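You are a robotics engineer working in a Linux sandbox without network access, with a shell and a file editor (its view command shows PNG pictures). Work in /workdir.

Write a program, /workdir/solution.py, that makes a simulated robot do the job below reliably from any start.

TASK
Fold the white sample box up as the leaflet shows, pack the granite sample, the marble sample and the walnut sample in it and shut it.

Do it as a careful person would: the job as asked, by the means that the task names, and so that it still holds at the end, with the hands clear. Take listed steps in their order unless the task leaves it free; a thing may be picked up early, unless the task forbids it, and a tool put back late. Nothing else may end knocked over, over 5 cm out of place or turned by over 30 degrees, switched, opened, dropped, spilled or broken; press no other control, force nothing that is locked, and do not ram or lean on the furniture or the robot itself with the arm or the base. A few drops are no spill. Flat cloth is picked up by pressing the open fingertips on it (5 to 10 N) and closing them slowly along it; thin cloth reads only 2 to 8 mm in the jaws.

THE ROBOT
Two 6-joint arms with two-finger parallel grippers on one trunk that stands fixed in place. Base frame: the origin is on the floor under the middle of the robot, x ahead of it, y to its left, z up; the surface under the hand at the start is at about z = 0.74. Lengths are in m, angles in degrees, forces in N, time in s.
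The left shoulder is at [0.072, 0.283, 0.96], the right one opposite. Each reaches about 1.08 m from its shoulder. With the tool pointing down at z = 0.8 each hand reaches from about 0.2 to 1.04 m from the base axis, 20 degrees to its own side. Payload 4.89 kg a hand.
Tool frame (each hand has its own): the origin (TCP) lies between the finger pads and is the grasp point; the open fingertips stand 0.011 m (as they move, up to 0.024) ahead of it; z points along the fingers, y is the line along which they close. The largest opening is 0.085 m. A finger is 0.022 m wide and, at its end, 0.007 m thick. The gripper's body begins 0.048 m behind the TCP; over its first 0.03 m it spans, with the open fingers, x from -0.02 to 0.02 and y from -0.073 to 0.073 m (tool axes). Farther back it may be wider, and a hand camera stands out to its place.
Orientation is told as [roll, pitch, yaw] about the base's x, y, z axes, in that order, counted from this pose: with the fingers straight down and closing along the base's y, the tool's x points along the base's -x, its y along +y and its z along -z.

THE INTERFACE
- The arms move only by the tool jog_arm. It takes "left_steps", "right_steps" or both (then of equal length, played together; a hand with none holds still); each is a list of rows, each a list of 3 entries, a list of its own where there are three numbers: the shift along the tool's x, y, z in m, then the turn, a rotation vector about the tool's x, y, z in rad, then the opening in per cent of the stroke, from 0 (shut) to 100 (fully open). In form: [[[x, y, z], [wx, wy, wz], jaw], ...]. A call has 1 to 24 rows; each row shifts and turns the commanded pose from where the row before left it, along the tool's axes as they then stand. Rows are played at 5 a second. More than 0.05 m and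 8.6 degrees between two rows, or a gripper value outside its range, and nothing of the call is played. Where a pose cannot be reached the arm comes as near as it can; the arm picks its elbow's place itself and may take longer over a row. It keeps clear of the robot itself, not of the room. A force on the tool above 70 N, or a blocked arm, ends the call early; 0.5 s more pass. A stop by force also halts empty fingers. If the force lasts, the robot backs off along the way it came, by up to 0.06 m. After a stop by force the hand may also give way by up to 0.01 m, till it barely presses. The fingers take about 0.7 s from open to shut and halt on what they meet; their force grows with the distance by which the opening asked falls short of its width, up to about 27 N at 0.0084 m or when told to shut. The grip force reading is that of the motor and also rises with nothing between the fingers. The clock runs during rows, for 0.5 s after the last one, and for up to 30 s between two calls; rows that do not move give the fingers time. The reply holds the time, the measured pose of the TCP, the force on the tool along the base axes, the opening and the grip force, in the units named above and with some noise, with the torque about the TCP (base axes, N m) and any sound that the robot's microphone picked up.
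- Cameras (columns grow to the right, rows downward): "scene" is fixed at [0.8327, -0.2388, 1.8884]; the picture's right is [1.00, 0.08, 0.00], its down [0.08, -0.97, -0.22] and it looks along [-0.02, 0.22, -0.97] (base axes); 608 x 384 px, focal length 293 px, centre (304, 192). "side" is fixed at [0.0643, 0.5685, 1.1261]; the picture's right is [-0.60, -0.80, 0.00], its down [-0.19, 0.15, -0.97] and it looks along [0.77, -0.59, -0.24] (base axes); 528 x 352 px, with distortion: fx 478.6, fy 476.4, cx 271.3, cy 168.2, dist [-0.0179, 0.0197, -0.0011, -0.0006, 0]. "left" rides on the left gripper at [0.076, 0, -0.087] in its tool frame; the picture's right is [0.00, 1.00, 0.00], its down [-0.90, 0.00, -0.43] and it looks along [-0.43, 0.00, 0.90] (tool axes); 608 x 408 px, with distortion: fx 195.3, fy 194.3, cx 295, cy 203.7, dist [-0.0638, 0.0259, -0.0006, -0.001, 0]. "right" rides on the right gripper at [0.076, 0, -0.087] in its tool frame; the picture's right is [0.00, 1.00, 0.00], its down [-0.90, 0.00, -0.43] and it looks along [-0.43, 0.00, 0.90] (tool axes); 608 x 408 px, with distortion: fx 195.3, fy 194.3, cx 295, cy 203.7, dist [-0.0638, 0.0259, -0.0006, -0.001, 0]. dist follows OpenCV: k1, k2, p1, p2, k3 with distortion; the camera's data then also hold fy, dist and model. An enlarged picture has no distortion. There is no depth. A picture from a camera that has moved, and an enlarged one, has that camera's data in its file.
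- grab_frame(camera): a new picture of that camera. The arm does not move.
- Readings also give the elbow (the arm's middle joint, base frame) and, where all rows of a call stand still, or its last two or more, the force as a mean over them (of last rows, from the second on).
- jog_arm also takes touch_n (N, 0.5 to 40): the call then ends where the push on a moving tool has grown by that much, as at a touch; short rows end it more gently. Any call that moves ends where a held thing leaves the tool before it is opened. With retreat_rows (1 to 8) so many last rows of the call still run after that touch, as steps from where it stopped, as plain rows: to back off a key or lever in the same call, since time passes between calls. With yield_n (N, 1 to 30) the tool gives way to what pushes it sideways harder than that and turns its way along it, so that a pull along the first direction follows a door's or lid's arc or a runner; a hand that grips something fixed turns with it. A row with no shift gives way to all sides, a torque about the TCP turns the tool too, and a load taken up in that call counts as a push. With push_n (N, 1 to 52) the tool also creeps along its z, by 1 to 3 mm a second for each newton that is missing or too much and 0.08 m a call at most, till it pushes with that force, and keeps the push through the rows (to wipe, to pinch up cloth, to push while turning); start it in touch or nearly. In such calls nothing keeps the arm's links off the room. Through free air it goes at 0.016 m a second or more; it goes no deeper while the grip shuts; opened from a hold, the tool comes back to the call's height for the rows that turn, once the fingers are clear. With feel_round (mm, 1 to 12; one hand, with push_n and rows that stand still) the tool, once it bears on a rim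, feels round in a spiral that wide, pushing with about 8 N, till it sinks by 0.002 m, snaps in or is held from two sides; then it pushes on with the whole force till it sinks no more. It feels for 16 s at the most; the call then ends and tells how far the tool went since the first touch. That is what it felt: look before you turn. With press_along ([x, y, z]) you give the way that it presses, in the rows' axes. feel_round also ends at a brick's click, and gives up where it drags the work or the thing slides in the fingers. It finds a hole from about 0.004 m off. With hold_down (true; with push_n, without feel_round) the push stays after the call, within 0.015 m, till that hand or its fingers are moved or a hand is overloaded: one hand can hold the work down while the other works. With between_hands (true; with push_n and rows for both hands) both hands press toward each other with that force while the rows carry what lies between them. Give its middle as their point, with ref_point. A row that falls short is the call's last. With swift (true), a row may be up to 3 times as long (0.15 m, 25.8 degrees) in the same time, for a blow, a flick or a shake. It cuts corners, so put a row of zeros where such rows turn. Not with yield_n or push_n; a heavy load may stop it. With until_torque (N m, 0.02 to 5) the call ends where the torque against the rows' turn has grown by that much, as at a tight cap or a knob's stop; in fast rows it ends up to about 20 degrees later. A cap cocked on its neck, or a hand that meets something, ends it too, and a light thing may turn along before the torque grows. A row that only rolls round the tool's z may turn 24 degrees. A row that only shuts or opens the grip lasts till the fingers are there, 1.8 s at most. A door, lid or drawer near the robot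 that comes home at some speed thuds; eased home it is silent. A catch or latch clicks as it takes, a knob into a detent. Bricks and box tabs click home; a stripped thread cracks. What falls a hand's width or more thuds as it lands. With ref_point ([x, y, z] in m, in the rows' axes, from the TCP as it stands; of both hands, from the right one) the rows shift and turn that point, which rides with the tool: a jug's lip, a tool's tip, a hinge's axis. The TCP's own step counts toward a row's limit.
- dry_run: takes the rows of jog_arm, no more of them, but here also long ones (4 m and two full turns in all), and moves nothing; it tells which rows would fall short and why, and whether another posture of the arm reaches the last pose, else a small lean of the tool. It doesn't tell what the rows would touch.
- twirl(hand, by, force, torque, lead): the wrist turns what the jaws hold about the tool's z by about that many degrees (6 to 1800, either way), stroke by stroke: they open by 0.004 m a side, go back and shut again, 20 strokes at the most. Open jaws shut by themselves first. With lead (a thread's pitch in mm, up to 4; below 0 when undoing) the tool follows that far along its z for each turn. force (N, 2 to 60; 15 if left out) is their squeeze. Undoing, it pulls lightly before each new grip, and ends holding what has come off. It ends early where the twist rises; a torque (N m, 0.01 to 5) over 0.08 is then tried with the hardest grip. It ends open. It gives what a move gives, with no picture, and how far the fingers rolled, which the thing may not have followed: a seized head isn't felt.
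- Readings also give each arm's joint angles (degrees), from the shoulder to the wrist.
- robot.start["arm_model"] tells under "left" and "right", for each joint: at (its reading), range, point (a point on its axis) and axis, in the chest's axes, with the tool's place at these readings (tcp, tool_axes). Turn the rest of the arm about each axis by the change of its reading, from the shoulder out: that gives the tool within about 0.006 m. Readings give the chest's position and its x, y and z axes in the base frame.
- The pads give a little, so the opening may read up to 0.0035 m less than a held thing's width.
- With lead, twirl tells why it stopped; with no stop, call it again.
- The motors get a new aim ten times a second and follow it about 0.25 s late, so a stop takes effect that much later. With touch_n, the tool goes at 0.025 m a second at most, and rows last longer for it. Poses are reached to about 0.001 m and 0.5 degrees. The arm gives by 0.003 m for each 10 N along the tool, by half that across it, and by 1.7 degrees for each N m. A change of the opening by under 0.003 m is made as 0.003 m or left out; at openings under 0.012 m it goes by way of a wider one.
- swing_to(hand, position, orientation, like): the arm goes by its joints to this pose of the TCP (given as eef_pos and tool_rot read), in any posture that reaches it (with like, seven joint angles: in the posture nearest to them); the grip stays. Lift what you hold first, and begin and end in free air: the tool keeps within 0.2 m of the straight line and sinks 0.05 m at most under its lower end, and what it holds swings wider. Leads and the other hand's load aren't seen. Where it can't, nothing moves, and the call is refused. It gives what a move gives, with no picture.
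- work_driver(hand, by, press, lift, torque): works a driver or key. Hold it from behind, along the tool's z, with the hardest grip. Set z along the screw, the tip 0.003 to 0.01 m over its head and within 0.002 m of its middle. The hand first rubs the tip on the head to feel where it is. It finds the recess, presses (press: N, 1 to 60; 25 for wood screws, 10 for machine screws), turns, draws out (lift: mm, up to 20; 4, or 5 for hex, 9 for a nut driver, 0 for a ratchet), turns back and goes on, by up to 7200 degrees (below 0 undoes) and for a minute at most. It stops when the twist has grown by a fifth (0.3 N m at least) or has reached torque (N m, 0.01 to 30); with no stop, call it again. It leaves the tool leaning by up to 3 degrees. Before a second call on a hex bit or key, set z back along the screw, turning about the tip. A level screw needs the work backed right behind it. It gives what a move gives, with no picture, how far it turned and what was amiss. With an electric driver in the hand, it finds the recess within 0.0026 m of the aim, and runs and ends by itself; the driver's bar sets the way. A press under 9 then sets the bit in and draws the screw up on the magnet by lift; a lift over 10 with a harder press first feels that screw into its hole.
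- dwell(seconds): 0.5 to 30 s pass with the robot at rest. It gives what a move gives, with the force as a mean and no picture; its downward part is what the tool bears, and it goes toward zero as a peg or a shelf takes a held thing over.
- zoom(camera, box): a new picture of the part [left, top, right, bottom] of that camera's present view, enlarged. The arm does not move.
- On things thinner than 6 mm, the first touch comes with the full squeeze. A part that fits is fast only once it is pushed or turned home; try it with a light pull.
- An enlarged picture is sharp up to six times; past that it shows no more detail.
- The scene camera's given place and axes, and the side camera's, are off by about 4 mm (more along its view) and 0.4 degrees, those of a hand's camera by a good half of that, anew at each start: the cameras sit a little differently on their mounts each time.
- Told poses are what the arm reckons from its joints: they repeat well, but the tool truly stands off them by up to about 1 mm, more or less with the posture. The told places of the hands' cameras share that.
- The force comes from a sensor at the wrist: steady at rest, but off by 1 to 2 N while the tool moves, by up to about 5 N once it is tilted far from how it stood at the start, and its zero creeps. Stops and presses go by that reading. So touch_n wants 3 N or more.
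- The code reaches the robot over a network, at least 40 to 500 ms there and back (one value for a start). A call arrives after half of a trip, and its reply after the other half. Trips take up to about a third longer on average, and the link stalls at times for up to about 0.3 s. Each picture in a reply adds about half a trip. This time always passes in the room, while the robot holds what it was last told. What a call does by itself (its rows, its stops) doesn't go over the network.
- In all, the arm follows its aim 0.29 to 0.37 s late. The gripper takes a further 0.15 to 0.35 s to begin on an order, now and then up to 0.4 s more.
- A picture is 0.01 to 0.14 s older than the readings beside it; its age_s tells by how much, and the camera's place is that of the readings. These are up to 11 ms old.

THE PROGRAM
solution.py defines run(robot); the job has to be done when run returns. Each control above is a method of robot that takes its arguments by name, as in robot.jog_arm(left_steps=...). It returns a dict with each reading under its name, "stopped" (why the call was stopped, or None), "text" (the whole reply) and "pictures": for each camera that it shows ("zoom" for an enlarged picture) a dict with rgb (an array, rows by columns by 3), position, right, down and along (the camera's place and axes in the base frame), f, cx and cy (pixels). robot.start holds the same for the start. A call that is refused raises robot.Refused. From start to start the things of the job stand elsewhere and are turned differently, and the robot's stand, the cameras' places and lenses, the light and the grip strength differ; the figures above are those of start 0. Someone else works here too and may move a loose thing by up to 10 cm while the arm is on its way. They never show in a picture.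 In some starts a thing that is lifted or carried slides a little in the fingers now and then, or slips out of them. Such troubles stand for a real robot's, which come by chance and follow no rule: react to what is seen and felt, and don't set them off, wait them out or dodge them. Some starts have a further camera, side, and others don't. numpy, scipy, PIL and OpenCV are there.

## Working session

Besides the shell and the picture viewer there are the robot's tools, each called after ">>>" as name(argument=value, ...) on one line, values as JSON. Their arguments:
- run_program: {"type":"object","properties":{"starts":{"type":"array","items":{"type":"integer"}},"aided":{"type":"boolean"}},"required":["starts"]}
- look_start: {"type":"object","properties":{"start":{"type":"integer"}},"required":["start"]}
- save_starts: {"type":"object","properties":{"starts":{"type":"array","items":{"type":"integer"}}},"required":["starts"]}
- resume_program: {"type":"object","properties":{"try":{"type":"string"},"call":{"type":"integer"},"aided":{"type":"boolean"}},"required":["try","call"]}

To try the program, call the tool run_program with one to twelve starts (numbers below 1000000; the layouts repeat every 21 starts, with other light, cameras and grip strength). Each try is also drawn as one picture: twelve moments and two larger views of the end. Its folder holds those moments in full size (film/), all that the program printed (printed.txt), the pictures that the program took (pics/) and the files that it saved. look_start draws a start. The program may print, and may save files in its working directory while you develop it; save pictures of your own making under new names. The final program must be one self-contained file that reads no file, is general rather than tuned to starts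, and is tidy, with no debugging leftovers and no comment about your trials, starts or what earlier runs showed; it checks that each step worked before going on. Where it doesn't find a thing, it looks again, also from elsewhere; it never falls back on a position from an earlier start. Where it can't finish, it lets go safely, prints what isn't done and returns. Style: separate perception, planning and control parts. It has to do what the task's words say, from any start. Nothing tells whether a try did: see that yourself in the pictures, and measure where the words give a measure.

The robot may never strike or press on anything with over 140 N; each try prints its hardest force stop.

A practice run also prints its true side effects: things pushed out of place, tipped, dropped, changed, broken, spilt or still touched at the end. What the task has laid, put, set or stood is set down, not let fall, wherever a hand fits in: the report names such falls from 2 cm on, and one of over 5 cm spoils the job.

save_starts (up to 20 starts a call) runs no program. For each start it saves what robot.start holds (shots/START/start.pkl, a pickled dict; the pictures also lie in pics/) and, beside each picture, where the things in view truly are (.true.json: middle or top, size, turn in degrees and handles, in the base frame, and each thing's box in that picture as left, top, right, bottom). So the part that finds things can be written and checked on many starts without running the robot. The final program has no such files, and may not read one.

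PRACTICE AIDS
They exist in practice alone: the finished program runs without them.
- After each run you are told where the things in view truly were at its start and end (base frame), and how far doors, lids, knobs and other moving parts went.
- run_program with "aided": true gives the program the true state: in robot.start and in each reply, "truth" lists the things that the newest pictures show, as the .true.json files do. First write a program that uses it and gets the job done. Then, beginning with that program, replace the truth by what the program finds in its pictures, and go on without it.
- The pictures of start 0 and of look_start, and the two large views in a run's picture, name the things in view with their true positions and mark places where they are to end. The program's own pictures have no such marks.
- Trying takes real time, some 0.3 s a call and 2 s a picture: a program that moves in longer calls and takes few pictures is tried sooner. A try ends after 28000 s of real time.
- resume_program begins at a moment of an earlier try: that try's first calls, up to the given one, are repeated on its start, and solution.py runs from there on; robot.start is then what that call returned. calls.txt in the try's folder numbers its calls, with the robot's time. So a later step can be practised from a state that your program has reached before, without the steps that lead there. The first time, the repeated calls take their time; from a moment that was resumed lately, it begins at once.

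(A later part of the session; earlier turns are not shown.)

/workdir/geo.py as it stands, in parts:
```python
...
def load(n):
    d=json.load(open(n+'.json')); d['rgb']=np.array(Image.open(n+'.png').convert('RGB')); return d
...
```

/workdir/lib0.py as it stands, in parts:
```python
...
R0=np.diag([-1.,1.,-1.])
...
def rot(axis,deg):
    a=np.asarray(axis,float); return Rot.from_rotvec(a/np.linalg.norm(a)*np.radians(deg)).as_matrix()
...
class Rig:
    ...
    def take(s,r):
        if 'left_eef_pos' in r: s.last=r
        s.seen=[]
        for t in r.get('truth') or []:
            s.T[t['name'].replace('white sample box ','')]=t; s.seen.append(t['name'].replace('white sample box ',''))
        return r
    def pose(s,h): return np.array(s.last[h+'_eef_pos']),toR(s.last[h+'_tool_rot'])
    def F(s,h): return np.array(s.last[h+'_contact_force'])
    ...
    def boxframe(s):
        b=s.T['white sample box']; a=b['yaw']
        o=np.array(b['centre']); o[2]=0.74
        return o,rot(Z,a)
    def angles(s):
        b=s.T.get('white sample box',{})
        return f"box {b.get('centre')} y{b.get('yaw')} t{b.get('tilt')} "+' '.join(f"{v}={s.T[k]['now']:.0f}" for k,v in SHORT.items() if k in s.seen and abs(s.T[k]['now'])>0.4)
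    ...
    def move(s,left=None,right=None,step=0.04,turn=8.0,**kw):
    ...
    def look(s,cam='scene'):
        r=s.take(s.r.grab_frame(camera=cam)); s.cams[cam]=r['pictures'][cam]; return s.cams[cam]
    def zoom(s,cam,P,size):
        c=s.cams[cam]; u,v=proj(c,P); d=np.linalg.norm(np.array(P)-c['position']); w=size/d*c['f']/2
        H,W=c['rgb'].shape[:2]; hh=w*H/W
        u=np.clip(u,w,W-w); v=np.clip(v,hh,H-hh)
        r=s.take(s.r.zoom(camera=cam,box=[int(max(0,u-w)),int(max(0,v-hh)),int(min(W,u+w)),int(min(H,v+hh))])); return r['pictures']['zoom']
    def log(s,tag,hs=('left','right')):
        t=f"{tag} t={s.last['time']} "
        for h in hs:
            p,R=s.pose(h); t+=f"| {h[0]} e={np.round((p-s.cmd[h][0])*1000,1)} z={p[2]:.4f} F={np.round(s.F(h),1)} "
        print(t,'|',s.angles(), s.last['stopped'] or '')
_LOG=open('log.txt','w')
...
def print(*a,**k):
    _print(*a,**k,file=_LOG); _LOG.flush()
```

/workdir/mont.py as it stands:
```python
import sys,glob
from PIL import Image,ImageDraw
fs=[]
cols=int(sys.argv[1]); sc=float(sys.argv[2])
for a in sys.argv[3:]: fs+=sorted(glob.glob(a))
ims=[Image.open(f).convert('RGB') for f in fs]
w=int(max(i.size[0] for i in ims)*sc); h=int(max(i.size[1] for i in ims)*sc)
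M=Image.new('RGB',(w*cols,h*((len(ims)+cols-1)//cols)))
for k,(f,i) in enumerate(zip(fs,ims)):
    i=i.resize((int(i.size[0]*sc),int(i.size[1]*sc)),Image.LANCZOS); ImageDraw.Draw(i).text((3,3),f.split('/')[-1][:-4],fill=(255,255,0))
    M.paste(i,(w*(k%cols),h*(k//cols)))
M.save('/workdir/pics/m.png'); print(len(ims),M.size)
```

View /workdir/pics/m.png

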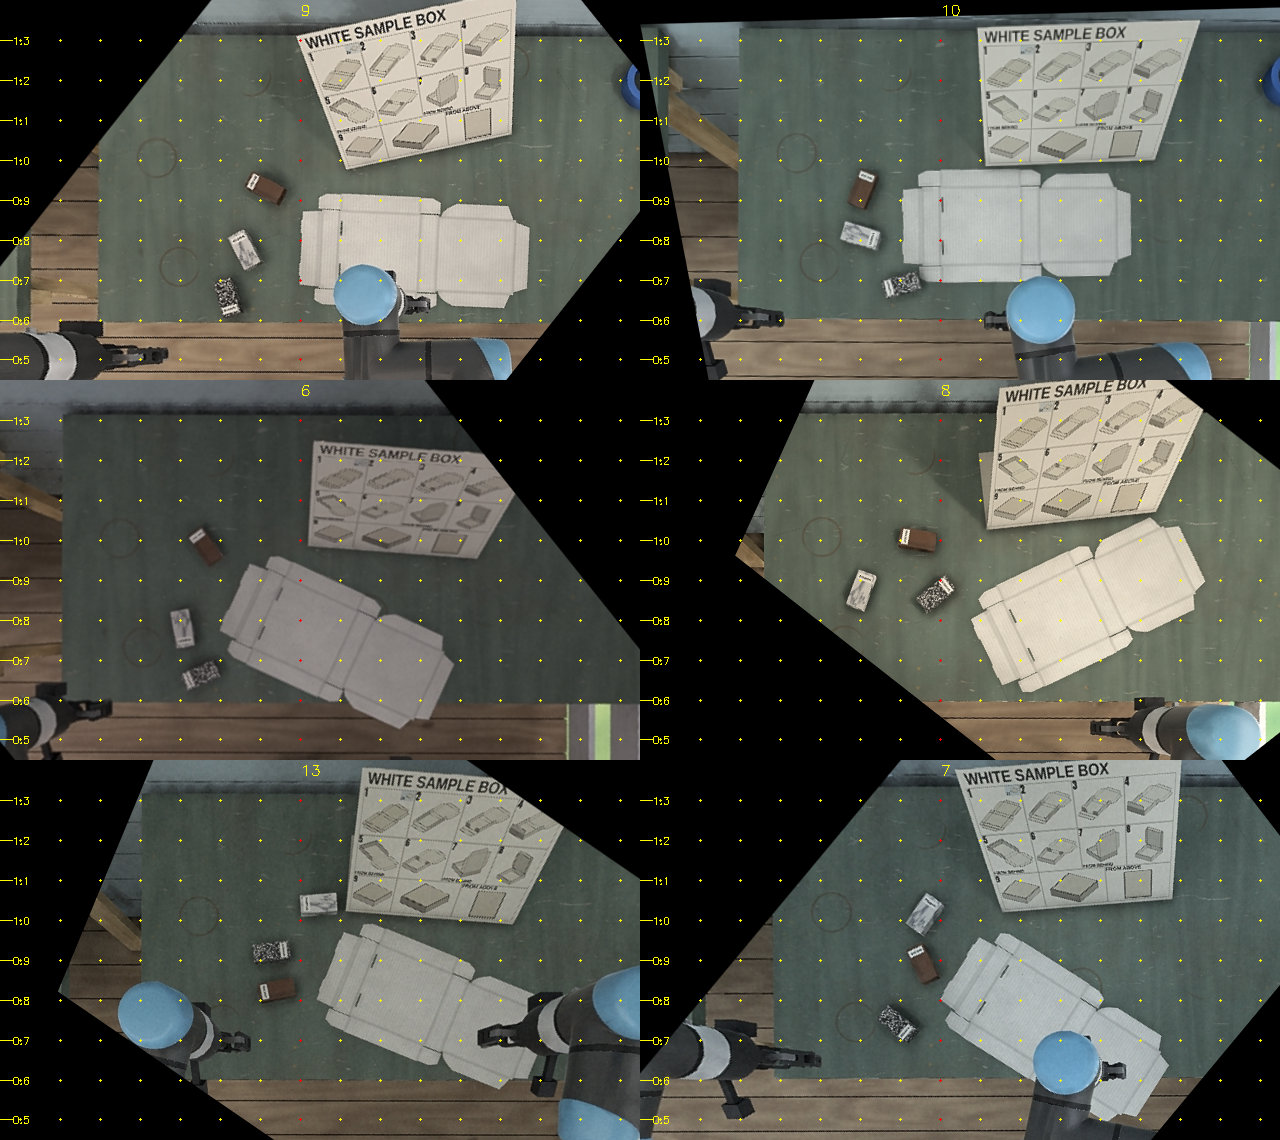

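```bash
cd /workdir; cat > e1.py <<'E'
def run(robot):
    g=Rig(robot); g.look('side')
    o,B=g.boxframe(); W=lambda u,v,z:o+B@np.array([u,v,z])/1000
    D=B@rot(Z,180)@R0   # tool down, x along +u
    g.move(right=[(W(0,90,100),D,100),(W(0,90,20),D)])
    g.move(right=[(W(0,90,5),D)],step=0.003,touch_n=5); g.log('touch',['right'])
    p,R=g.cmd['right']; g.move(right=[(p-Z*0.002,R)]*2); g.log('press',['right'])
    for i in range(3):
        p,R=g.cmd['right']; g.move(right=[(p-X*0.028,R)],step=0.005); g.log('drag',['right'])
    p,R=g.cmd['right']; g.move(right=[(p+Z*0.1,R,0)]); g.look('side')
    o,B=g.boxframe(); D=B@rot(Z,180)@R0
    RL=rot(B@X,35)@D
    if (RL@Z)[1]>0: RL=rot(B@X,-35)@D
    RR=rot(B@Y,40)@D
    def tcp(u,v,z,R=RR): return W(u,v,z)-R@np.array([-0.011,0,0.0243])
    g.move(left=[(W(-20,-50,120),RL,0)],right=[(tcp(150,40,100),RR,0)])
    g.move(left=[(W(-20,-50,35),RL)],right=[(tcp(150,40,-8),RR),(tcp(128,40,-8),RR)])
    r=g.move(left=[(W(-20,-50,5),RL)],step=0.003,touch_n=10)
    p,R=g.cmd['left']; g.move(left=[(p-Z*0.008,R)],step=0.003); g.log('press')
    g.look('side')
    def L(t):
        p=B.T@(g.pose('right')[0]+RR@np.array([-0.011,0,0.0243])-o)*1000
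        print(t,np.round(p[[0,2]],1),'F',np.round((B.T@g.F('right'))[[0,2]],1),'FL',np.round((B.T@g.F('left'))[[0,2]],1),g.T['right side']['now'],g.T['white sample box']['centre'],g.T['white sample box']['tilt'])
    def go(u,z,t=''):
        g.move(right=[(tcp(u,40,z),RR)]+[(tcp(u,40,z),RR)]*4,step=0.006); L(t)
    for z in (-14,-12,-10,-8,-6,-4,0,5): go(130,z)
    go(130,-14,'back')
    for z in (5,10): go(128,z)
    go(120,10); go(115,10); go(140,-5,'back')
    for u in (115,110,105,100): go(u,12)
    g.zoom('side',W(130,30,20),0.25)
    go(140,5,'back')
    for u,z in ((100,15),(95,20),(88,25),(80,28)): go(u,z)
    go(130,25,'back')
    g.take(robot.dwell(seconds=10)); L('dwell')
    for u,z in ((80,28),(70,28),(62,22)): go(u,z)
    g.zoom('side',W(130,30,20),0.25)
    go(130,25,'back')
    g.take(robot.dwell(seconds=10)); L('dwell')
    g.take(robot.dwell(seconds=30)); L('dwell')
    g.zoom('side',W(130,30,20),0.25)
E
cat lib0.py e1.py > solution.py; cat > last.sh <<'E'
#!/bin/bash
ls -d /workdir/runs/* | tail -${1:-1} | head -1
E
chmod +x last.sh
```

```text
(no output)
```

>>> run_program(starts=[9], aided=true)

```text
start 9: the program ran to its end; ended at 132 s after 48 calls; force stops 0; side effects: sample box is still touched; picture: runs/008_start9/film.png
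truly, at the start (base frame, m): white sample box middle [0.778, -0.201, 0.741], turned 178.0 degrees; granite sample middle [0.66, 0.168, 0.75], turned -73.0 degrees; white sample box inside top [0.778, -0.202, 0.743], turned 178.0 degrees; marble sample middle [0.778, 0.126, 0.75], turned 118.0 degrees; walnut sample middle [0.931, 0.078, 0.75], turned 153.0 degrees; white sample box right back ear middle [0.655, -0.318, 0.741], turned to 0.0 degrees (shut 90.0, open 0.0); white sample box right side middle [0.66, -0.196, 0.741], turned to 0.0 degrees (shut 90.0, open 0.0); white sample box back wall middle [0.773, -0.324, 0.741], turned to -0.0 degrees (shut 90.0, open 0.0); white sample box right lid wing middle [0.659, -0.44, 0.741], turned to 0.0 degrees (shut 90.0, open 0.0); white sample box right front ear middle [0.665, -0.071, 0.741], turned to 0.0 degrees (shut 90.0, open 0.0); white sample box lid middle [0.768, -0.442, 0.741], turned to 0.0 degrees (shut 90.0, open 0.0); white sample box front wall middle [0.783, -0.078, 0.741], turned to -0.0 degrees (shut 90.0, open 0.0); white sample box wall top middle [0.784, -0.053, 0.741], turned to 0.0 degrees (shut 90.0, open 0.0); white sample box left back ear middle [0.89, -0.328, 0.741], turned to 0.0 degrees (shut 90.0, open 0.0); white sample box left side middle [0.896, -0.206, 0.741], turned to 0.0 degrees (shut 90.0, open 0.0); white sample box inner wall middle [0.785, -0.028, 0.741], turned to 0.0 degrees (shut 90.0, open 0.0)
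truly, at the end (base frame, m): white sample box middle [0.734, -0.202, 0.741], turned -178.0 degrees; granite sample middle [0.66, 0.168, 0.75], turned -73.0 degrees; white sample box inside top [0.734, -0.204, 0.743], turned -178.0 degrees; marble sample middle [0.778, 0.126, 0.75], turned 118.0 degrees; walnut sample middle [0.931, 0.078, 0.75], turned 153.0 degrees; white sample box right side middle [0.616, -0.205, 0.744], turned to 7.5 degrees (shut 90.0, open 0.0); white sample box front wall middle [0.731, -0.079, 0.742], turned to 0.1 degrees (shut 90.0, open 0.0); white sample box wall top middle [0.73, -0.054, 0.742], turned to -0.0 degrees (shut 90.0, open 0.0); white sample box right back ear middle [0.62, -0.328, 0.744], turned to 0.0 degrees (shut 90.0, open 0.0); white sample box left side middle [0.852, -0.199, 0.742], turned to 0.3 degrees (shut 90.0, open 0.0); white sample box inner wall middle [0.729, -0.03, 0.742], turned to -0.0 degrees (shut 90.0, open 0.0); white sample box left front ear middle [0.849, -0.074, 0.742], turned to 0.0 degrees (shut 90.0, open 0.0); white sample box right front ear middle [0.613, -0.08, 0.744], turned to -0.0 degrees (shut 90.0, open 0.0); white sample box back wall middle [0.738, -0.325, 0.741], turned to 0.0 degrees (shut 90.0, open 0.0); white sample box left back ear middle [0.855, -0.321, 0.742], turned to 0.0 degrees (shut 90.0, open 0.0); white sample box right lid wing middle [0.632, -0.449, 0.742], turned to 0.0 degrees (shut 90.0, open 0.0)
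truly, parts that move: white sample box right back ear turns from 90 (shut) to 0 (open) degrees: 0 at the start, 0 to 0 on the way, 0 at the end; white sample box right side turns from 90 (shut) to 0 (open) degrees: 0 at the start, 0 to 27.5 on the way, 7.5 at the end; white sample box back wall turns from 90 (shut) to 0 (open) degrees: -0 at the start, -0 to -0 on the way, 0 at the end; white sample box right lid wing turns from 90 (shut) to 0 (open) degrees: 0 at the start, 0 to 0 on the way, 0 at the end; white sample box right front ear turns from 90 (shut) to 0 (open) degrees: 0 at the start, 0 to 0 on the way, -0 at the end; white sample box lid turns from 90 (shut) to 0 (open) degrees: 0 at the start, 0 to 0 on the way, 0 at the end; white sample box front wall turns from 90 (shut) to 0 (open) degrees: -0 at the start, -0 to 0.1 on the way, 0.1 at the end; white sample box wall top turns from 90 (shut) to 0 (open) degrees: 0 at the start, 0 to 0 on the way, -0 at the end
```

```bash
cd /workdir; cat $(./last.sh)/log.txt;  python3 mont.py 3 0.8 "$(./last.sh)/pics/*zoom.png"
```

```text
touch t=3.9 | r e=[0. 0. 0.] z=0.7537 F=[0.1 0.3 0.7]  | box [0.778, -0.201, 0.742] y178.0 t0  stopped in row 4 (right hand): the force on the tool changed by as much as was asked; the commanded pose now lies on the row's line, as far along as the tool got
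press t=5.0 | r e=[0.  0.1 1.9] z=0.7536 F=[-0.9  0.   3.9]  | box [0.778, -0.201, 0.741] y178.0 t0  
drag t=6.9 | r e=[ 0.2 -0.9  1.8] z=0.7535 F=[ 2.4 -0.6  4.5]  | box [0.757, -0.201, 0.742] y177.0 t0  
drag t=8.8 | r e=[ 0.2 -0.9  1.9] z=0.7536 F=[ 2.3 -0.1  3.1]  | box [0.736, -0.201, 0.741] y177.0 t0  
drag t=10.7 | r e=[-0.4 -1.2  2.1] z=0.7538 F=[ 2.7 -0.2  3.6]  | box [0.714, -0.202, 0.741] y177.0 t0  
press t=20.1 | l e=[-0.1  0.   6.9] z=0.7626 F=[-3.7  0.5 15.1] | r e=[-1.2 -1.3  0.1] z=0.7436 F=[-1.9 -1.2  0.6]  | box [0.719, -0.203, 0.741] y176.0 t0  
 [131.3 -13.8] F [1.4 0.7] FL [ 3.7 15.1] 0.0 [0.719, -0.203, 0.741] 0
 [131.5 -11.4] F [1.8 0.4] FL [ 3.5 15.1] 0.0 [0.719, -0.203, 0.741] 0
 [130.7  -9.9] F [1.5 0.3] FL [ 3.6 15.1] 0.0 [0.719, -0.203, 0.741] 0
 [131.1  -7.2] F [1.4 0.5] FL [ 3.3 14.9] 0.0 [0.719, -0.203, 0.741] 0
 [131.2  -6. ] F [1.6 0.5] FL [ 3.2 15.2] 0.0 [0.719, -0.203, 0.741] 0
 [130.9  -3.5] F [3.5 0.5] FL [ 3.  15.1] 1.0 [0.719, -0.203, 0.741] 0
 [131.6  -0.4] F [ 2.5 -1.8] FL [ 2.9 15.1] 5.0 [0.719, -0.203, 0.741] 0
 [131.    3.9] F [ 4.2 -3.5] FL [ 1.9 15.1] 9.7 [0.72, -0.203, 0.741] 0
back [131.1 -13.5] F [1.5 0.7] FL [ 1.7 14.9] 1.4 [0.72, -0.203, 0.741] 0
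 [129.5   3.6] F [ 3.9 -3.8] FL [ 1.6 14.8] 10.8 [0.72, -0.203, 0.741] 0
 [129.4   8.4] F [ 3.7 -5.9] FL [ 1.4 15.9] 14.8 [0.72, -0.203, 0.742] 0
 [123.2   9.1] F [11.7 -3.2] FL [-8.  13.1] 18.0 [0.724, -0.202, 0.741] 0
 [118.3   9.1] F [12.3 -2.1] FL [-7.9 13.1] 20.2 [0.727, -0.202, 0.741] 0
back [140.9  -5. ] F [1.1 0.7] FL [-5.7 13.7] 6.8 [0.726, -0.202, 0.741] 0
 [119.4  10.4] F [11.5  0.3] FL [-8.  13.2] 18.5 [0.728, -0.202, 0.741] 0
 [114.5  10.2] F [12.3  0.2] FL [-8.1 13.2] 20.4 [0.73, -0.202, 0.741] 0
 [109.3  10.1] F [11.8  0.6] FL [-8.  13.3] 23.3 [0.733, -0.202, 0.741] 0
 [104.   10.3] F [11.6  0.5] FL [-8.1 13.4] 27.5 [0.734, -0.202, 0.741] 0
back [141.    5.1] F [1.5 0.7] FL [-5.6 13.8] 11.2 [0.733, -0.202, 0.741] 0
 [102.7  15.6] F [8.2 3.2] FL [-5.8 13.5] 3.9 [0.735, -0.202, 0.741] 0
 [95.7 20.1] F [1.1 1.7] FL [-5.5 13.6] 4.9 [0.735, -0.202, 0.741] 0
 [89.1 24.3] F [1.7 0.3] FL [-5.4 13.6] 7.5 [0.735, -0.202, 0.741] 0
 [81.  27.3] F [1.7 0.9] FL [-5.1 13.8] 7.5 [0.735, -0.202, 0.741] 0
back [130.6  24.6] F [1.3 0.9] FL [-5.  13.7] 7.5 [0.735, -0.202, 0.741] 0
dwell [130.6  24.6] F [1.4 0.7] FL [-4.6 13.7] 7.5 [0.735, -0.202, 0.741] 0
 [81.6 27.4] F [1.9 0.6] FL [-4.5 13.7] 7.5 [0.735, -0.202, 0.741] 0
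 [71.3 27.8] F [2.2 0.5] FL [-4.4 13.6] 7.5 [0.735, -0.202, 0.741] 0
 [62.8 21.3] F [1.8 0.8] FL [-4.1 13.7] 7.5 [0.735, -0.202, 0.741] 0
back [131.2  23.8] F [1.4 0.5] FL [-4.3 13.7] 7.5 [0.735, -0.202, 0.741] 0
dwell [131.2  23.8] F [1.3 0.6] FL [-3.8 13.9] 7.5 [0.734, -0.202, 0.741] 0
dwell [131.2  23.8] F [1.3 0.8] FL [-3.2 14.1] 7.5 [0.734, -0.202, 0.741] 0
3 (1266, 283)
```

View /workdir/pics/m.png

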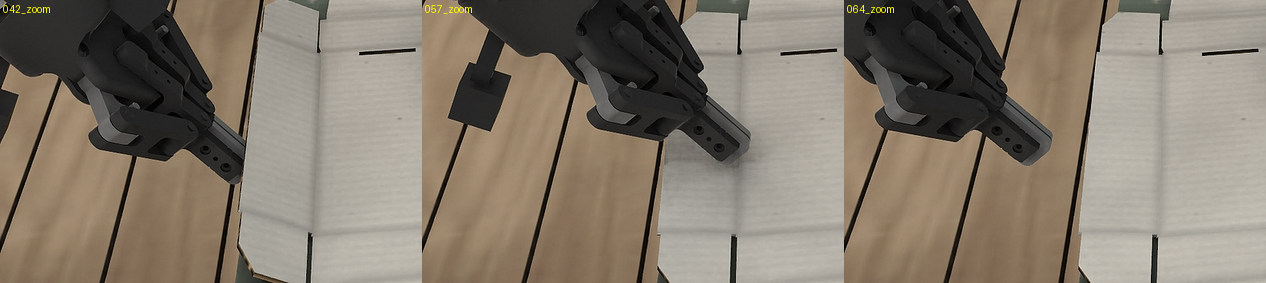

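```bash
cd /workdir
python3 - <<'E'
import pickle,numpy as np
for s in range(0,20,3):
    d=pickle.load(open(f'shots/{s}/start.pkl','rb'))
    print(s,d['chest position'],d['chest axes'][0],d['left_eef_pos'],d['right_eef_pos'],d['left_tool_rot'],d['arm_model']['left']['point'][0],d['arm_model']['right']['at'])
E
cat > kin.py <<'E'
class Arm:
    def __init__(s,start,h):
        m=start['arm_model'][h]; s.idx=[0,1,3,4,5,6]
        C=np.array(start['chest axes']).T; c=np.array(start['chest position'])
        s.q0=np.array(m['at'])[s.idx]; s.rng=np.array(m['range'])[s.idx]
        s.P=np.array(m['point'])[s.idx]@C.T+c; s.A=np.array(m['axis'])[s.idx]@C.T; s.A/=np.linalg.norm(s.A,axis=1)[:,None]
        s.p0=C@np.array(m['tcp'])+c; s.R0=Rot.from_matrix(C@np.array(m['tool_axes']).T).as_matrix()
    def fk(s,q):
        R=np.eye(3); t=np.zeros(3); P=[]; A=[]
        Rs=Rot.from_rotvec(s.A*np.radians(q-s.q0)[:,None]).as_matrix()
        for i in range(6):
            P.append(R@s.P[i]+t); A.append(R@s.A[i])
            t=t+R@(s.P[i]-Rs[i]@s.P[i]); R=R@Rs[i]
        return R@s.p0+t,R@s.R0,np.array(P),np.array(A)
    def ik(s,p,R,q,it=40):
        q=np.array(q,float)
        for _ in range(it):
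            p1,R1,P,A=s.fk(q)
            e=np.r_[p-p1,0.3*Rot.from_matrix(R@R1.T).as_rotvec()]
            if np.linalg.norm(e)<1e-4: break
            J=np.vstack([np.cross(A,p1-P).T,0.3*A.T])
            d=np.degrees(np.linalg.solve(J.T@J+1e-4*np.eye(6),J.T@e)); d*=min(1,20/np.abs(d).max())
            q=np.clip(q+d,s.rng[:,0],s.rng[:,1])
        return q,np.linalg.norm(e)
E
cat > box.py <<'E'
MM=0.001
# name: parent, point on crease (u,v), outward direction (u,v)
HINGES={'RS':('base',(96.5,0),(1,0)),'LS':('base',(-96.5,0),(-1,0)),
 'RFE':('RS',(119,-98),(0,-1)),'LFE':('LS',(-119,-98),(0,-1)),'RBE':('RS',(119,98.3),(0,1)),'LBE':('LS',(-119,98.3),(0,1)),
 'FW':('base',(0,-101.6),(0,-1)),'WT':('FW',(0,-144.6),(0,-1)),'IW':('WT',(0,-151.4),(0,-1)),
 'BW':('base',(0,101.6),(0,1)),'LID':('BW',(0,144.7),(0,1)),'FL':('LID',(0,337.7),(0,1)),'RW':('LID',(92,241),(1,0)),'LW':('LID',(-92,241),(-1,0))}
def T4(R=np.eye(3),p=np.zeros(3)):
    T=np.eye(4); T[:3,:3]=R; T[:3,3]=p; return T
def about(p,axis,deg):
    R=rot(axis,deg); return T4(R,np.asarray(p)-R@p)
def panel(name,ang):
    if name=='base': return np.eye(4)
    par,c,d=HINGES[name]
    return panel(par,ang)@about(np.array([c[0],c[1],1.5])*MM,np.cross([d[0],d[1],0],Z),ang.get(name,0))
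def pinch(name,ang,along,gap,flip=1,lean=0):
    """tool pose in box frame: closed tips gap mm from the crease; along = mm along crease (u or v); tool x = flip*(+u or +v)"""
    par,c,d=HINGES[name]; d=np.array([d[0],d[1],0.]); e=np.abs(np.cross(d,Z))
    tip=(np.array([c[0],c[1],1.5])+d*gap+e*along)*MM
    x=flip*e; z=-d; R=np.stack([x,np.cross(z,x),z],1)@rot(Y,lean)
    return panel(name,ang)@T4(R,tip-R@Z*0.0243)
def pr(T,j=None): return (T[:3,3],T[:3,:3],j)
E
cat > e1.py <<'E'
def run(robot):
    g=Rig(robot); g.look('side')
    o,B=g.boxframe(); W=lambda u,v,z:o+B@np.array([u,v,z])/1000
    D=B@rot(Z,180)@R0   # tool down, x along +u
    g.move(right=[(W(0,85,100),D,100),(W(0,85,20),D)])
    g.move(right=[(W(0,85,5),D)],step=0.003,touch_n=5); g.log('touch',['right'])
    for dz in (0.003,0.003,0.004,0.004):
        p,R=g.cmd['right']; g.move(right=[(p-Z*dz,R)]*2); g.log('press',['right'])
        p,R=g.cmd['right']; g.move(right=[(p-X*0.025,R)],step=0.005); g.log('drag',['right'])
    p,R=g.cmd['right']; g.move(right=[(p+Z*0.05,R,0),(np.array([0.6,-0.5,1.0]),R)]); g.look('side')
    o,B=g.boxframe(); TB=T4(B,o)
    P=lambda a,gap=9,j=None:pr(TB@pinch('RS',{'RS':a},40,gap,-1),j)
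    p,R,_=P(90,150); g.move(left=[(p-X*0.08,R,50)]); g.log('pre',['left'])
    g.move(left=[P(45,120),P(0,80)]); g.log('pre',['left'])
    g.move(left=[P(0,9)],step=0.02); g.move(left=[P(0,9,0)]*4); g.log('pinch',['left']); g.look('side'); g.zoom('side',W(130,30,20),0.4)
    for a in range(10,121,10):
        g.move(left=[P(a-5),P(a),P(a),P(a)]); g.log(f'a{a}',['left']); print('   ',g.last['left_gripper_width'],g.last['left_grip_force'],np.round(B.T@g.last['left_ft_torque'],2))
    g.zoom('side',W(130,30,20),0.4)
    g.move(left=[P(120,9,60)]*4); g.log('open',['left'])
    g.take(robot.dwell(seconds=10)); g.log('dwell',['left'])
    g.take(robot.dwell(seconds=30)); g.log('dwell',['left'])
    g.zoom('side',W(130,30,20),0.4)
E
cat lib0.py kin.py box.py e1.py > solution.py
```

```text
0 [0.0001, -0.0001, 0.96] [1.0, -0.0004, 0.0] [0.507, 0.3254, 1.0055] [0.6238, -0.2106, 1.0554] [0.0, 0.0, -0.2] [0.06, 0.42, 0.0] [7.5, 13.92, 0.0, 87.09, 100.86, 89.94, 7.51]
3 [-0.0, 0.0001, 0.96] [1.0, -0.0004, 0.0] [0.5871, 0.2033, 1.045] [0.6826, -0.2935, 0.9976] [0.0, 0.0, -0.1] [0.06, 0.42, 0.0] [-0.67, 20.32, 0.0, 87.33, 107.68, 90.03, -0.64]
6 [-0.0001, 0.0, 0.9602] [1.0, -0.0004, 0.0] [0.6436, 0.4119, 0.9997] [0.5363, -0.1618, 1.0584] [0.0, 0.0, -0.1] [0.06, 0.42, 0.0] [14.16, 5.64, 0.0, 96.52, 102.19, 89.99, 14.17]
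9 [0.0002, 0.0001, 0.96] [1.0, -0.0004, 0.0] [0.5382, 0.1558, 1.0763] [0.625, -0.2652, 0.9743] [0.0, 0.1, 0.0] [0.06, 0.42, 0.0] [2.15, 15.02, 0.0, 98.13, 113.11, 90.03, 2.09]
12 [-0.0001, -0.0002, 0.9601] [1.0, -0.0004, 0.0] [0.5371, 0.1615, 0.9802] [0.6449, -0.3172, 1.08] [-0.1, -0.1, -0.1] [0.06, 0.42, 0.0] [-3.05, 12.22, 0.0, 85.67, 98.01, 89.98, -2.98]
15 [0.0001, -0.0001, 0.96] [1.0, -0.0004, 0.0] [0.669, 0.3537, 0.9944] [0.685, -0.2698, 1.0081] [0.0, -0.1, -0.1] [0.06, 0.42, 0.0] [1.5, 20.89, 0.0, 84.95, 105.88, 90.0, 1.49]
18 [-0.0002, 0.0001, 0.96] [1.0, -0.0004, 0.0] [0.6626, 0.2459, 1.0237] [0.6809, -0.2764, 1.0638] [0.0, 0.0, -0.1] [0.06, 0.42, 0.0] [0.89, 18.6, 0.0, 79.75, 98.3, 89.98, 0.89]
```

>>> run_program(starts=[9], aided=true)

```text
start 9: the program ran to its end; ended at 89 s after 36 calls; force stops 0; side effects: none; picture: runs/009_start9/film.png
truly, at the start (base frame, m): white sample box middle [0.778, -0.201, 0.741], turned 178.0 degrees; granite sample middle [0.66, 0.168, 0.75], turned -73.0 degrees; white sample box inside top [0.778, -0.202, 0.743], turned 178.0 degrees; marble sample middle [0.778, 0.126, 0.75], turned 118.0 degrees; walnut sample middle [0.931, 0.078, 0.75], turned 153.0 degrees; white sample box right back ear middle [0.655, -0.318, 0.741], turned to 0.0 degrees (shut 90.0, open 0.0); white sample box right side middle [0.66, -0.196, 0.741], turned to 0.0 degrees (shut 90.0, open 0.0); white sample box back wall middle [0.773, -0.324, 0.741], turned to -0.0 degrees (shut 90.0, open 0.0); white sample box right lid wing middle [0.659, -0.44, 0.741], turned to 0.0 degrees (shut 90.0, open 0.0); white sample box right front ear middle [0.665, -0.071, 0.741], turned to 0.0 degrees (shut 90.0, open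 0.0); white sample box lid middle [0.768, -0.442, 0.741], turned to 0.0 degrees (shut 90.0, open 0.0); white sample box front wall middle [0.783, -0.078, 0.741], turned to -0.0 degrees (shut 90.0, open 0.0); white sample box wall top middle [0.784, -0.053, 0.741], turned to 0.0 degrees (shut 90.0, open 0.0); white sample box left back ear middle [0.89, -0.328, 0.741], turned to 0.0 degrees (shut 90.0, open 0.0); white sample box left side middle [0.896, -0.206, 0.741], turned to 0.0 degrees (shut 90.0, open 0.0); white sample box inner wall middle [0.785, -0.028, 0.741], turned to 0.0 degrees (shut 90.0, open 0.0)
truly, at the end (base frame, m): white sample box middle [0.703, -0.198, 0.742], turned -178.0 degrees; granite sample middle [0.66, 0.168, 0.75], turned -73.0 degrees; white sample box inside top [0.703, -0.199, 0.743], turned -178.0 degrees; marble sample middle [0.778, 0.126, 0.75], turned 118.0 degrees; walnut sample middle [0.931, 0.078, 0.75], turned 153.0 degrees; white sample box right side middle [0.596, -0.202, 0.76], turned to 60.5 degrees (shut 90.0, open 0.0); white sample box back wall middle [0.708, -0.321, 0.742], turned to -0.1 degrees (shut 90.0, open 0.0); white sample box right back ear middle [0.601, -0.325, 0.76], turned to 0.1 degrees (shut 90.0, open 0.0); white sample box right front ear middle [0.59, -0.077, 0.76], turned to -0.6 degrees (shut 90.0, open 0.0); white sample box lid middle [0.713, -0.439, 0.741], turned to 0.1 degrees (shut 90.0, open 0.0); white sample box right lid wing middle [0.604, -0.446, 0.742], turned to 0.0 degrees (shut 90.0, open 0.0); white sample box left back ear middle [0.825, -0.315, 0.742], turned to 0.5 degrees (shut 90.0, open 0.0); white sample box front wall middle [0.697, -0.074, 0.742], turned to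 0.4 degrees (shut 90.0, open 0.0); white sample box wall top middle [0.696, -0.05, 0.742], turned to 1.2 degrees (shut 90.0, open 0.0); white sample box left side middle [0.821, -0.193, 0.742], turned to 1.3 degrees (shut 90.0, open 0.0); white sample box left lid wing middle [0.821, -0.437, 0.742], turned to 0.7 degrees (shut 90.0, open 0.0)
truly, parts that move: white sample box right back ear turns from 90 (shut) to 0 (open) degrees: 0 at the start, 0 to 0.1 on the way, 0.1 at the end; white sample box right side turns from 90 (shut) to 0 (open) degrees: 0 at the start, -1.9 to 114.5 on the way, 60.5 at the end; white sample box back wall turns from 90 (shut) to 0 (open) degrees: -0 at the start, -2.5 to -0 on the way, -0.1 at the end; white sample box right lid wing turns from 90 (shut) to 0 (open) degrees: 0 at the start, 0 to 0 on the way, 0 at the end; white sample box right front ear turns from 90 (shut) to 0 (open) degrees: 0 at the start, -7 to 0 on the way, -0.6 at the end; white sample box lid turns from 90 (shut) to 0 (open) degrees: 0 at the start, -1.4 to 0.1 on the way, 0.1 at the end; white sample box front wall turns from 90 (shut) to 0 (open) degrees: -0 at the start, -0 to 5 on the way, 0.4 at the end; white sample box wall top turns from 90 (shut) to 0 (open) degrees: 0 at the start, 0 to 1.4 on the way, 1.2 at the end
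```

```bash
cd /workdir; cut -c1-150 $(./last.sh)/log.txt;  python3 mont.py 3 0.8 "$(./last.sh)/pics/*zoom.png"
```

```text
touch t=3.9 | r e=[0. 0. 0.] z=0.7537 F=[ 0.  -0.1  1. ]  | box [0.778, -0.201, 0.742] y178.0 t0  stopped in row 5 (right hand): the force on the tool
press t=5.0 | r e=[0.  0.1 2.8] z=0.7535 F=[-1.6 -0.3  6. ]  | box [0.778, -0.201, 0.741] y178.0 t0  
drag t=6.7 | r e=[ 1.1 -0.2  3.1] z=0.7538 F=[ 3.3 -0.3  5. ]  | box [0.758, -0.201, 0.741] y177.0 t0  
press t=7.8 | r e=[ 1.1 -0.2  5.9] z=0.7536 F=[ 1.4 -0.3 11.9]  | box [0.758, -0.201, 0.741] y177.0 t0  
drag t=9.5 | r e=[ 2.7 -0.4  5.2] z=0.7529 F=[ 5.3 -0.2 10.2]  | box [0.736, -0.201, 0.741] y177.0 t0  
press t=10.6 | r e=[ 2.7 -0.4  9. ] z=0.7527 F=[ 2.1  0.2 17.5]  | box [0.736, -0.201, 0.741] y177.0 t0  
drag t=12.3 | r e=[ 3.9 -0.6  7.5] z=0.7512 F=[ 7.3 -0.3 16.6]  | box [0.714, -0.202, 0.741] y177.0 t0  
press t=13.4 | r e=[ 3.2 -0.7 11.2] z=0.7509 F=[ 3.4 -1.3 24.6]  | box [0.713, -0.202, 0.741] y177.0 t0  
drag t=15.1 | r e=[ 4.8 -1.1 10.7] z=0.7504 F=[ 9.1  0.1 20.4]  | box [0.692, -0.203, 0.741] y177.0 t0  
pre t=19.8 | l e=[ 2.2 27.1 10.7] z=0.9265 F=[-0.3 -0.2 -0.4]  | box [0.689, -0.203, 0.742] y177.0 t0  
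pre t=23.2 | l e=[ 1.7 24.9 10.9] z=0.7524 F=[ 0.3  1.9 -2.6]  | box [0.689, -0.203, 0.742] y177.0 t0  
pinch t=27.0 | l e=[ 1.7 33.  10.8] z=0.7523 F=[-0.5  2.3 -3.4]  | box [0.689, -0.203, 0.75] y177.0 t2 RS=-2 BW=-1 
a10 t=28.7 | l e=[ 1.5 32.6 10.7] z=0.7580 F=[-0.5  1.4 -2.8]  | box [0.689, -0.204, 0.749] y177.0 t3 RS=7 LS=0 BW=-1 LID=-0 
    0.0028 37.4 [-0.08  0.46 -0.39]
a20 t=30.2 | l e=[ 1.6 33.1 11.1] z=0.7640 F=[ 0.   0.8 -2. ]  | box [0.69, -0.204, 0.749] y177.0 t3 RS=16 LS=2 FW=1 BW=-2 LID=-1 
    0.0032 37.9 [-0.21  0.6  -0.36]
a30 t=31.7 | l e=[ 1.3 33.1 10.8] z=0.7689 F=[-1.2  0.8 -1.1]  | box [0.69, -0.203, 0.75] y177.0 t3 RS=26 LS=2 FW=2 BW=-2 LID=-1 
    0.0032 37.2 [-0.21  0.58 -0.38]
a40 t=33.2 | l e=[ 1.6 33.7 11.1] z=0.7740 F=[-1.2 -0.2 -1.1]  | box [0.69, -0.203, 0.75] y178.0 t4 RS=37 LS=2 FW=4 BW=-2 LID=-1 
    0.0032 37.5 [-0.28  0.58 -0.28]
a50 t=34.7 | l e=[ 1.2 33.9 11.2] z=0.7782 F=[-1.4  0.  -1.2]  | box [0.69, -0.201, 0.751] y179.0 t4 RS=48 LS=1 FW=4 BW=-2 LID=-1 
    0.0032 37.5 [-0.3   0.61 -0.2 ]
a60 t=36.2 | l e=[ 1.4 34.3 11.6] z=0.7819 F=[-0.8  0.4 -0.9]  | box [0.69, -0.2, 0.752] y179.0 t5 RS=58 LS=1 RFE=-2 FW=5 BW=-2 LID=-1 
    0.0032 37.7 [-0.32  0.53 -0.1 ]
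a70 t=37.7 | l e=[ 1.  34.9 11.5] z=0.7843 F=[-1.2 -1.   0.2]  | box [0.689, -0.198, 0.753] y-179.0 t6 RS=69 LS=1 RFE=-4 FW=4 WT=1 BW=-2 LID=-1 
    0.0032 37.5 [-0.4   0.43 -0.13]
a80 t=39.2 | l e=[ 1.7 35.8 11.7] z=0.7860 F=[-0.1 -1.2  1. ]  | box [0.689, -0.195, 0.753] y-178.0 t6 RS=79 LS=1 RFE=-4 FW=4 WT=1 BW=-2 LID=-1 
    0.0032 37.6 [-0.59  0.37 -0.15]
a90 t=40.7 | l e=[ 1.3 36.8 12.3] z=0.7871 F=[ 0.1 -0.5  2.3]  | box [0.689, -0.193, 0.753] y-177.0 t6 RS=89 LS=1 RFE=-5 FW=4 WT=1 BW=-2 LID=-1 
    0.0032 37.6 [-0.59  0.25 -0.16]
a100 t=42.2 | l e=[ 1.1 36.9 12. ] z=0.7863 F=[ 0.4 -1.4  2.1]  | box [0.688, -0.191, 0.753] y-176.0 t6 RS=99 LS=1 RFE=-6 FW=4 WT=1 BW=-2 LID=-1 
    0.0028 38.0 [-0.56  0.14 -0.09]
a110 t=43.7 | l e=[ 1.4 38.3 11. ] z=0.7838 F=[ 0.4 -0.4  0.9]  | box [0.688, -0.189, 0.752] y-175.0 t6 RS=109 LS=1 RFE=-7 FW=5 WT=1 BW=-2 LID=-1 
    0.0028 38.1 [-0.31  0.14 -0.02]
a120 t=45.2 | l e=[ 2.  30.8 18.8] z=0.7891 F=[-23.    8.2   7.5]  | box [0.691, -0.199, 0.757] y-176.0 t7 RS=114 LS=1 RFE=-7 FW=5 WT=1 BW=-2 LID=-1 
    0.0028 37.8 [ 0.62  2.55 -0.7 ]
open t=47.4 | l e=[ 1.9 30.5 19.7] z=0.7900 F=[-24.2   7.5   6. ]  | box [0.703, -0.198, 0.742] y-178.0 t0 RS=60 LS=1 RFE=-1 LBE=0 WT=1 LW=1 
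dwell t=58.0 | l e=[ 2.  30.4 19.4] z=0.7897 F=[-23.7   7.1   6.2]  | box [0.703, -0.198, 0.742] y-178.0 t0 RS=60 LS=1 RFE=-1 LBE=0 WT=1 LW=1 
dwell t=88.5 | l e=[ 1.9 30.4 19.2] z=0.7895 F=[-23.2   6.4   6.9]  | box [0.703, -0.198, 0.742] y-178.0 t0 RS=60 LS=1 RFE=-1 LBE=0 WT=1 LW=1 
3 (1266, 283)
```

View /workdir/pics/m.png

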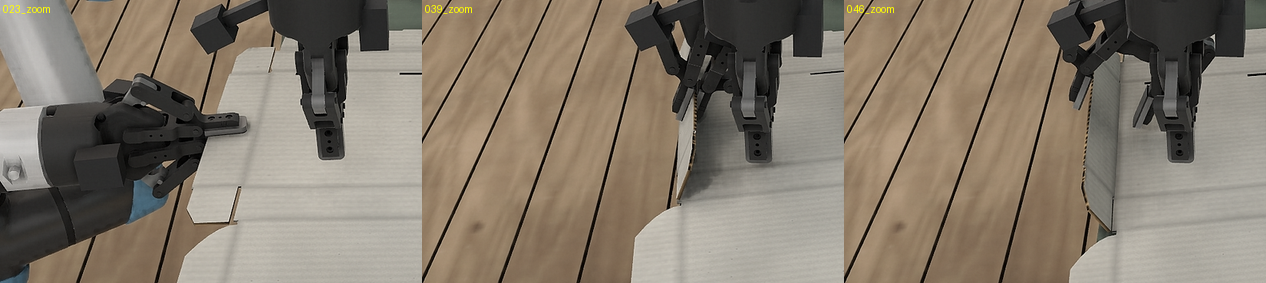

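```bash
cd /workdir; cat $(./last.sh)/calls.txt | sed -n 10,20p; python3 - <<'E'
s=open('lib0.py').read()
s=s.replace("""        if 'left_eef_pos' in r: s.last=r
""","""        if 'left_eef_pos' in r:
            s.last=r
            for l in r['text'].split('\\n'):
                if not l.startswith(('time','left_','right_','chest','left joints allow','right joints allow')) and 'as much as was asked' not in l: print('   NOTE',r['time'],l[:260])
""")
s=s.replace("""{s.last['stopped'] or ''}""","")
s=s.replace("s.angles(), s.last['stopped'] or '')","s.angles())")
open('lib0.py','w').write(s)
E
cat > e1.py <<'E'
def run(robot):
    g=Rig(robot); g.look('side')
    o,B=g.boxframe(); W=lambda u,v,z:o+B@np.array([u,v,z])/1000
    D=B@rot(Z,180)@R0   # tool down, x along +u
    g.move(right=[(W(0,85,100),D,100),(W(0,85,20),D)])
    g.move(right=[(W(0,85,5),D)],step=0.003,touch_n=5)
    p,R=g.cmd['right']; g.move(right=[(p-Z*0.005,R),(p-Z*0.005-X*0.09,R)],step=0.005); g.log('drag',['right'])
    p,R=g.cmd['right']; g.move(right=[(p+Z*0.05,R,0),(np.array([0.6,-0.5,1.0]),R)]); g.log('away',['right'])
    g.move(right=[(np.array([0.6,-0.55,1.0]),R)]); g.log('away',['right']); g.look('side')
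    o,B=g.boxframe(); TB=T4(B,o)
    P=lambda a,gap=9,j=None:pr(TB@pinch('RS',{'RS':a},0,gap,-1),j)
    p,R,_=P(90,150); g.move(left=[(p-X*0.08,R,50)]); g.log('pre',['left'])
    g.move(left=[P(45,120),P(0,80)]); g.log('pre',['left'])
    g.move(left=[P(0,9)],step=0.02); g.move(left=[P(0,9,0)]*4); g.log('pinch',['left']); g.look('side')
    g.move(left=[P(a) for a in range(5,61,5)]); g.log('a',['left'])
    g.move(left=[P(60,9,100)]*4); g.log('open',['left'])
    g.move(left=[P(60,70)]); g.log('off',['left'])
    # holder
    o,B=g.boxframe(); TB=T4(B,o)
    RH=rot(B@X,-35)@D
    g.move(right=[(W(-10,70,120),RH,0),(W(-10,70,35),RH)])
    g.move(right=[(W(-10,70,5),RH)],step=0.003,touch_n=10)
    p,R=g.cmd['right']; g.move(right=[(p-Z*0.012,R)],step=0.003); g.log('hold'); g.look('side')
    RP=rot(B@X,25)@D
    def push(a,r=33):
        t=np.radians(a); c=np.array([96.5+r*np.cos(t)+1.5*np.sin(t),-30,1.5+r*np.sin(t)-1.5*np.cos(t)])
        if a<90: c=np.array([96.5+43*np.cos(t)+1.5*np.sin(t),-30,min(c[2],1.5+43*np.sin(t)-8)])
        return (W(*c)-RP@np.array([-0.011,0,0.0243])+Z*0.002,RP,0)
    g.move(left=[(W(200,-30,60),RP,0)]); g.move(left=[(W(160,-30,25),RP,0)])
    cur=g.T['right side']['now']
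    def L(t): print(t,g.last['time'],'F',np.round(B.T@g.F('left'),1),g.T['right side']['now'],g.T['white sample box']['centre'],g.T['white sample box']['yaw'])
    for top,hold in ((60,0),(90,0),(120,0),(120,30),(150,0),(165,0),(180,0),(180,30)):
        cur=g.T['right side']['now']
        A=list(np.arange(max(cur-10,20),top,6))+[top]
        g.move(left=[push(a) for a in A]+[push(top)]*3); L(f'top{top}')
        if hold: g.take(robot.dwell(seconds=hold)); L('held')
        if top==180 and hold: g.zoom('side',W(100,0,20),0.3)
        g.move(left=[push(a) for a in np.arange(top,max(cur-10,20),-6)]+[push(20)]*3); L('   back')
    g.take(robot.dwell(seconds=30)); L('dwell')
    g.take(robot.dwell(seconds=30)); L('dwell')
    g.zoom('side',W(100,0,20),0.3)
E
cat lib0.py kin.py box.py e1.py > solution.py
```

```text
10 13.4 s jog_arm
11 15.1 s jog_arm
12 16.6 s jog_arm
13 16.7 s grab_frame
14 19.8 s jog_arm
15 23.2 s jog_arm
16 24.7 s jog_arm
17 27.0 s jog_arm
18 27.1 s grab_frame
19 27.2 s zoom
20 28.7 s jog_arm
```

>>> run_program(starts=[9], aided=true)

```text
start 9: the program ran to its end; ended at 232 s after 43 calls; force stops 0; side effects: sample box is still touched; picture: runs/010_start9/film.png
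truly, at the start (base frame, m): white sample box middle [0.778, -0.201, 0.741], turned 178.0 degrees; granite sample middle [0.66, 0.168, 0.75], turned -73.0 degrees; white sample box inside top [0.778, -0.202, 0.743], turned 178.0 degrees; marble sample middle [0.778, 0.126, 0.75], turned 118.0 degrees; walnut sample middle [0.931, 0.078, 0.75], turned 153.0 degrees; white sample box right back ear middle [0.655, -0.318, 0.741], turned to 0.0 degrees (shut 90.0, open 0.0); white sample box right side middle [0.66, -0.196, 0.741], turned to 0.0 degrees (shut 90.0, open 0.0); white sample box back wall middle [0.773, -0.324, 0.741], turned to -0.0 degrees (shut 90.0, open 0.0); white sample box right lid wing middle [0.659, -0.44, 0.741], turned to 0.0 degrees (shut 90.0, open 0.0); white sample box right front ear middle [0.665, -0.071, 0.741], turned to 0.0 degrees (shut 90.0, open 0.0); white sample box lid middle [0.768, -0.442, 0.741], turned to 0.0 degrees (shut 90.0, open 0.0); white sample box front wall middle [0.783, -0.078, 0.741], turned to -0.0 degrees (shut 90.0, open 0.0); white sample box wall top middle [0.784, -0.053, 0.741], turned to 0.0 degrees (shut 90.0, open 0.0); white sample box left back ear middle [0.89, -0.328, 0.741], turned to 0.0 degrees (shut 90.0, open 0.0); white sample box left side middle [0.896, -0.206, 0.741], turned to 0.0 degrees (shut 90.0, open 0.0); white sample box inner wall middle [0.785, -0.028, 0.741], turned to 0.0 degrees (shut 90.0, open 0.0)
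truly, at the end (base frame, m): white sample box middle [0.711, -0.205, 0.741], turned 176.0 degrees; granite sample middle [0.66, 0.168, 0.75], turned -73.0 degrees; white sample box inside top [0.711, -0.206, 0.743], turned 176.0 degrees; marble sample middle [0.778, 0.126, 0.75], turned 118.0 degrees; walnut sample middle [0.931, 0.078, 0.75], turned 153.0 degrees; white sample box back wall middle [0.703, -0.328, 0.741], turned to 0.0 degrees (shut 90.0, open 0.0); white sample box right side middle [0.617, -0.199, 0.763], turned to 95.5 degrees (shut 90.0, open 0.0); white sample box right front ear middle [0.607, -0.079, 0.765], turned to -40.0 degrees (shut 90.0, open 0.0); white sample box left back ear middle [0.821, -0.334, 0.742], turned to 0.1 degrees (shut 90.0, open 0.0); white sample box right back ear middle [0.593, -0.314, 0.764], turned to -42.8 degrees (shut 90.0, open 0.0); white sample box left side middle [0.829, -0.212, 0.742], turned to 0.6 degrees (shut 90.0, open 0.0); white sample box lid middle [0.696, -0.445, 0.741], turned to -0.0 degrees (shut 90.0, open 0.0); white sample box front wall middle [0.718, -0.081, 0.742], turned to 0.0 degrees (shut 90.0, open 0.0); white sample box wall top middle [0.72, -0.057, 0.742], turned to -0.0 degrees (shut 90.0, open 0.0); white sample box left lid wing middle [0.804, -0.455, 0.742], turned to 0.3 degrees (shut 90.0, open 0.0); white sample box inner wall middle [0.721, -0.032, 0.742], turned to -0.0 degrees (shut 90.0, open 0.0)
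truly, parts that move: white sample box right back ear turns from 90 (shut) to 0 (open) degrees: 0 at the start, -74.8 to 0 on the way, -42.8 at the end; white sample box right side turns from 90 (shut) to 0 (open) degrees: 0 at the start, 0 to 159.5 on the way, 95.5 at the end; white sample box back wall turns from 90 (shut) to 0 (open) degrees: -0 at the start, -0 to 0.1 on the way, 0 at the end; white sample box right lid wing turns from 90 (shut) to 0 (open) degrees: 0 at the start, 0 to 0 on the way, 0 at the end; white sample box right front ear turns from 90 (shut) to 0 (open) degrees: 0 at the start, -71 to 0 on the way, -40 at the end; white sample box lid turns from 90 (shut) to 0 (open) degrees: 0 at the start, 0 to 0 on the way, -0 at the end; white sample box front wall turns from 90 (shut) to 0 (open) degrees: -0 at the start, -0 to -0 on the way, 0 at the end; white sample box wall top turns from 90 (shut) to 0 (open) degrees: 0 at the start, 0 to 0 on the way, -0 at the end
```

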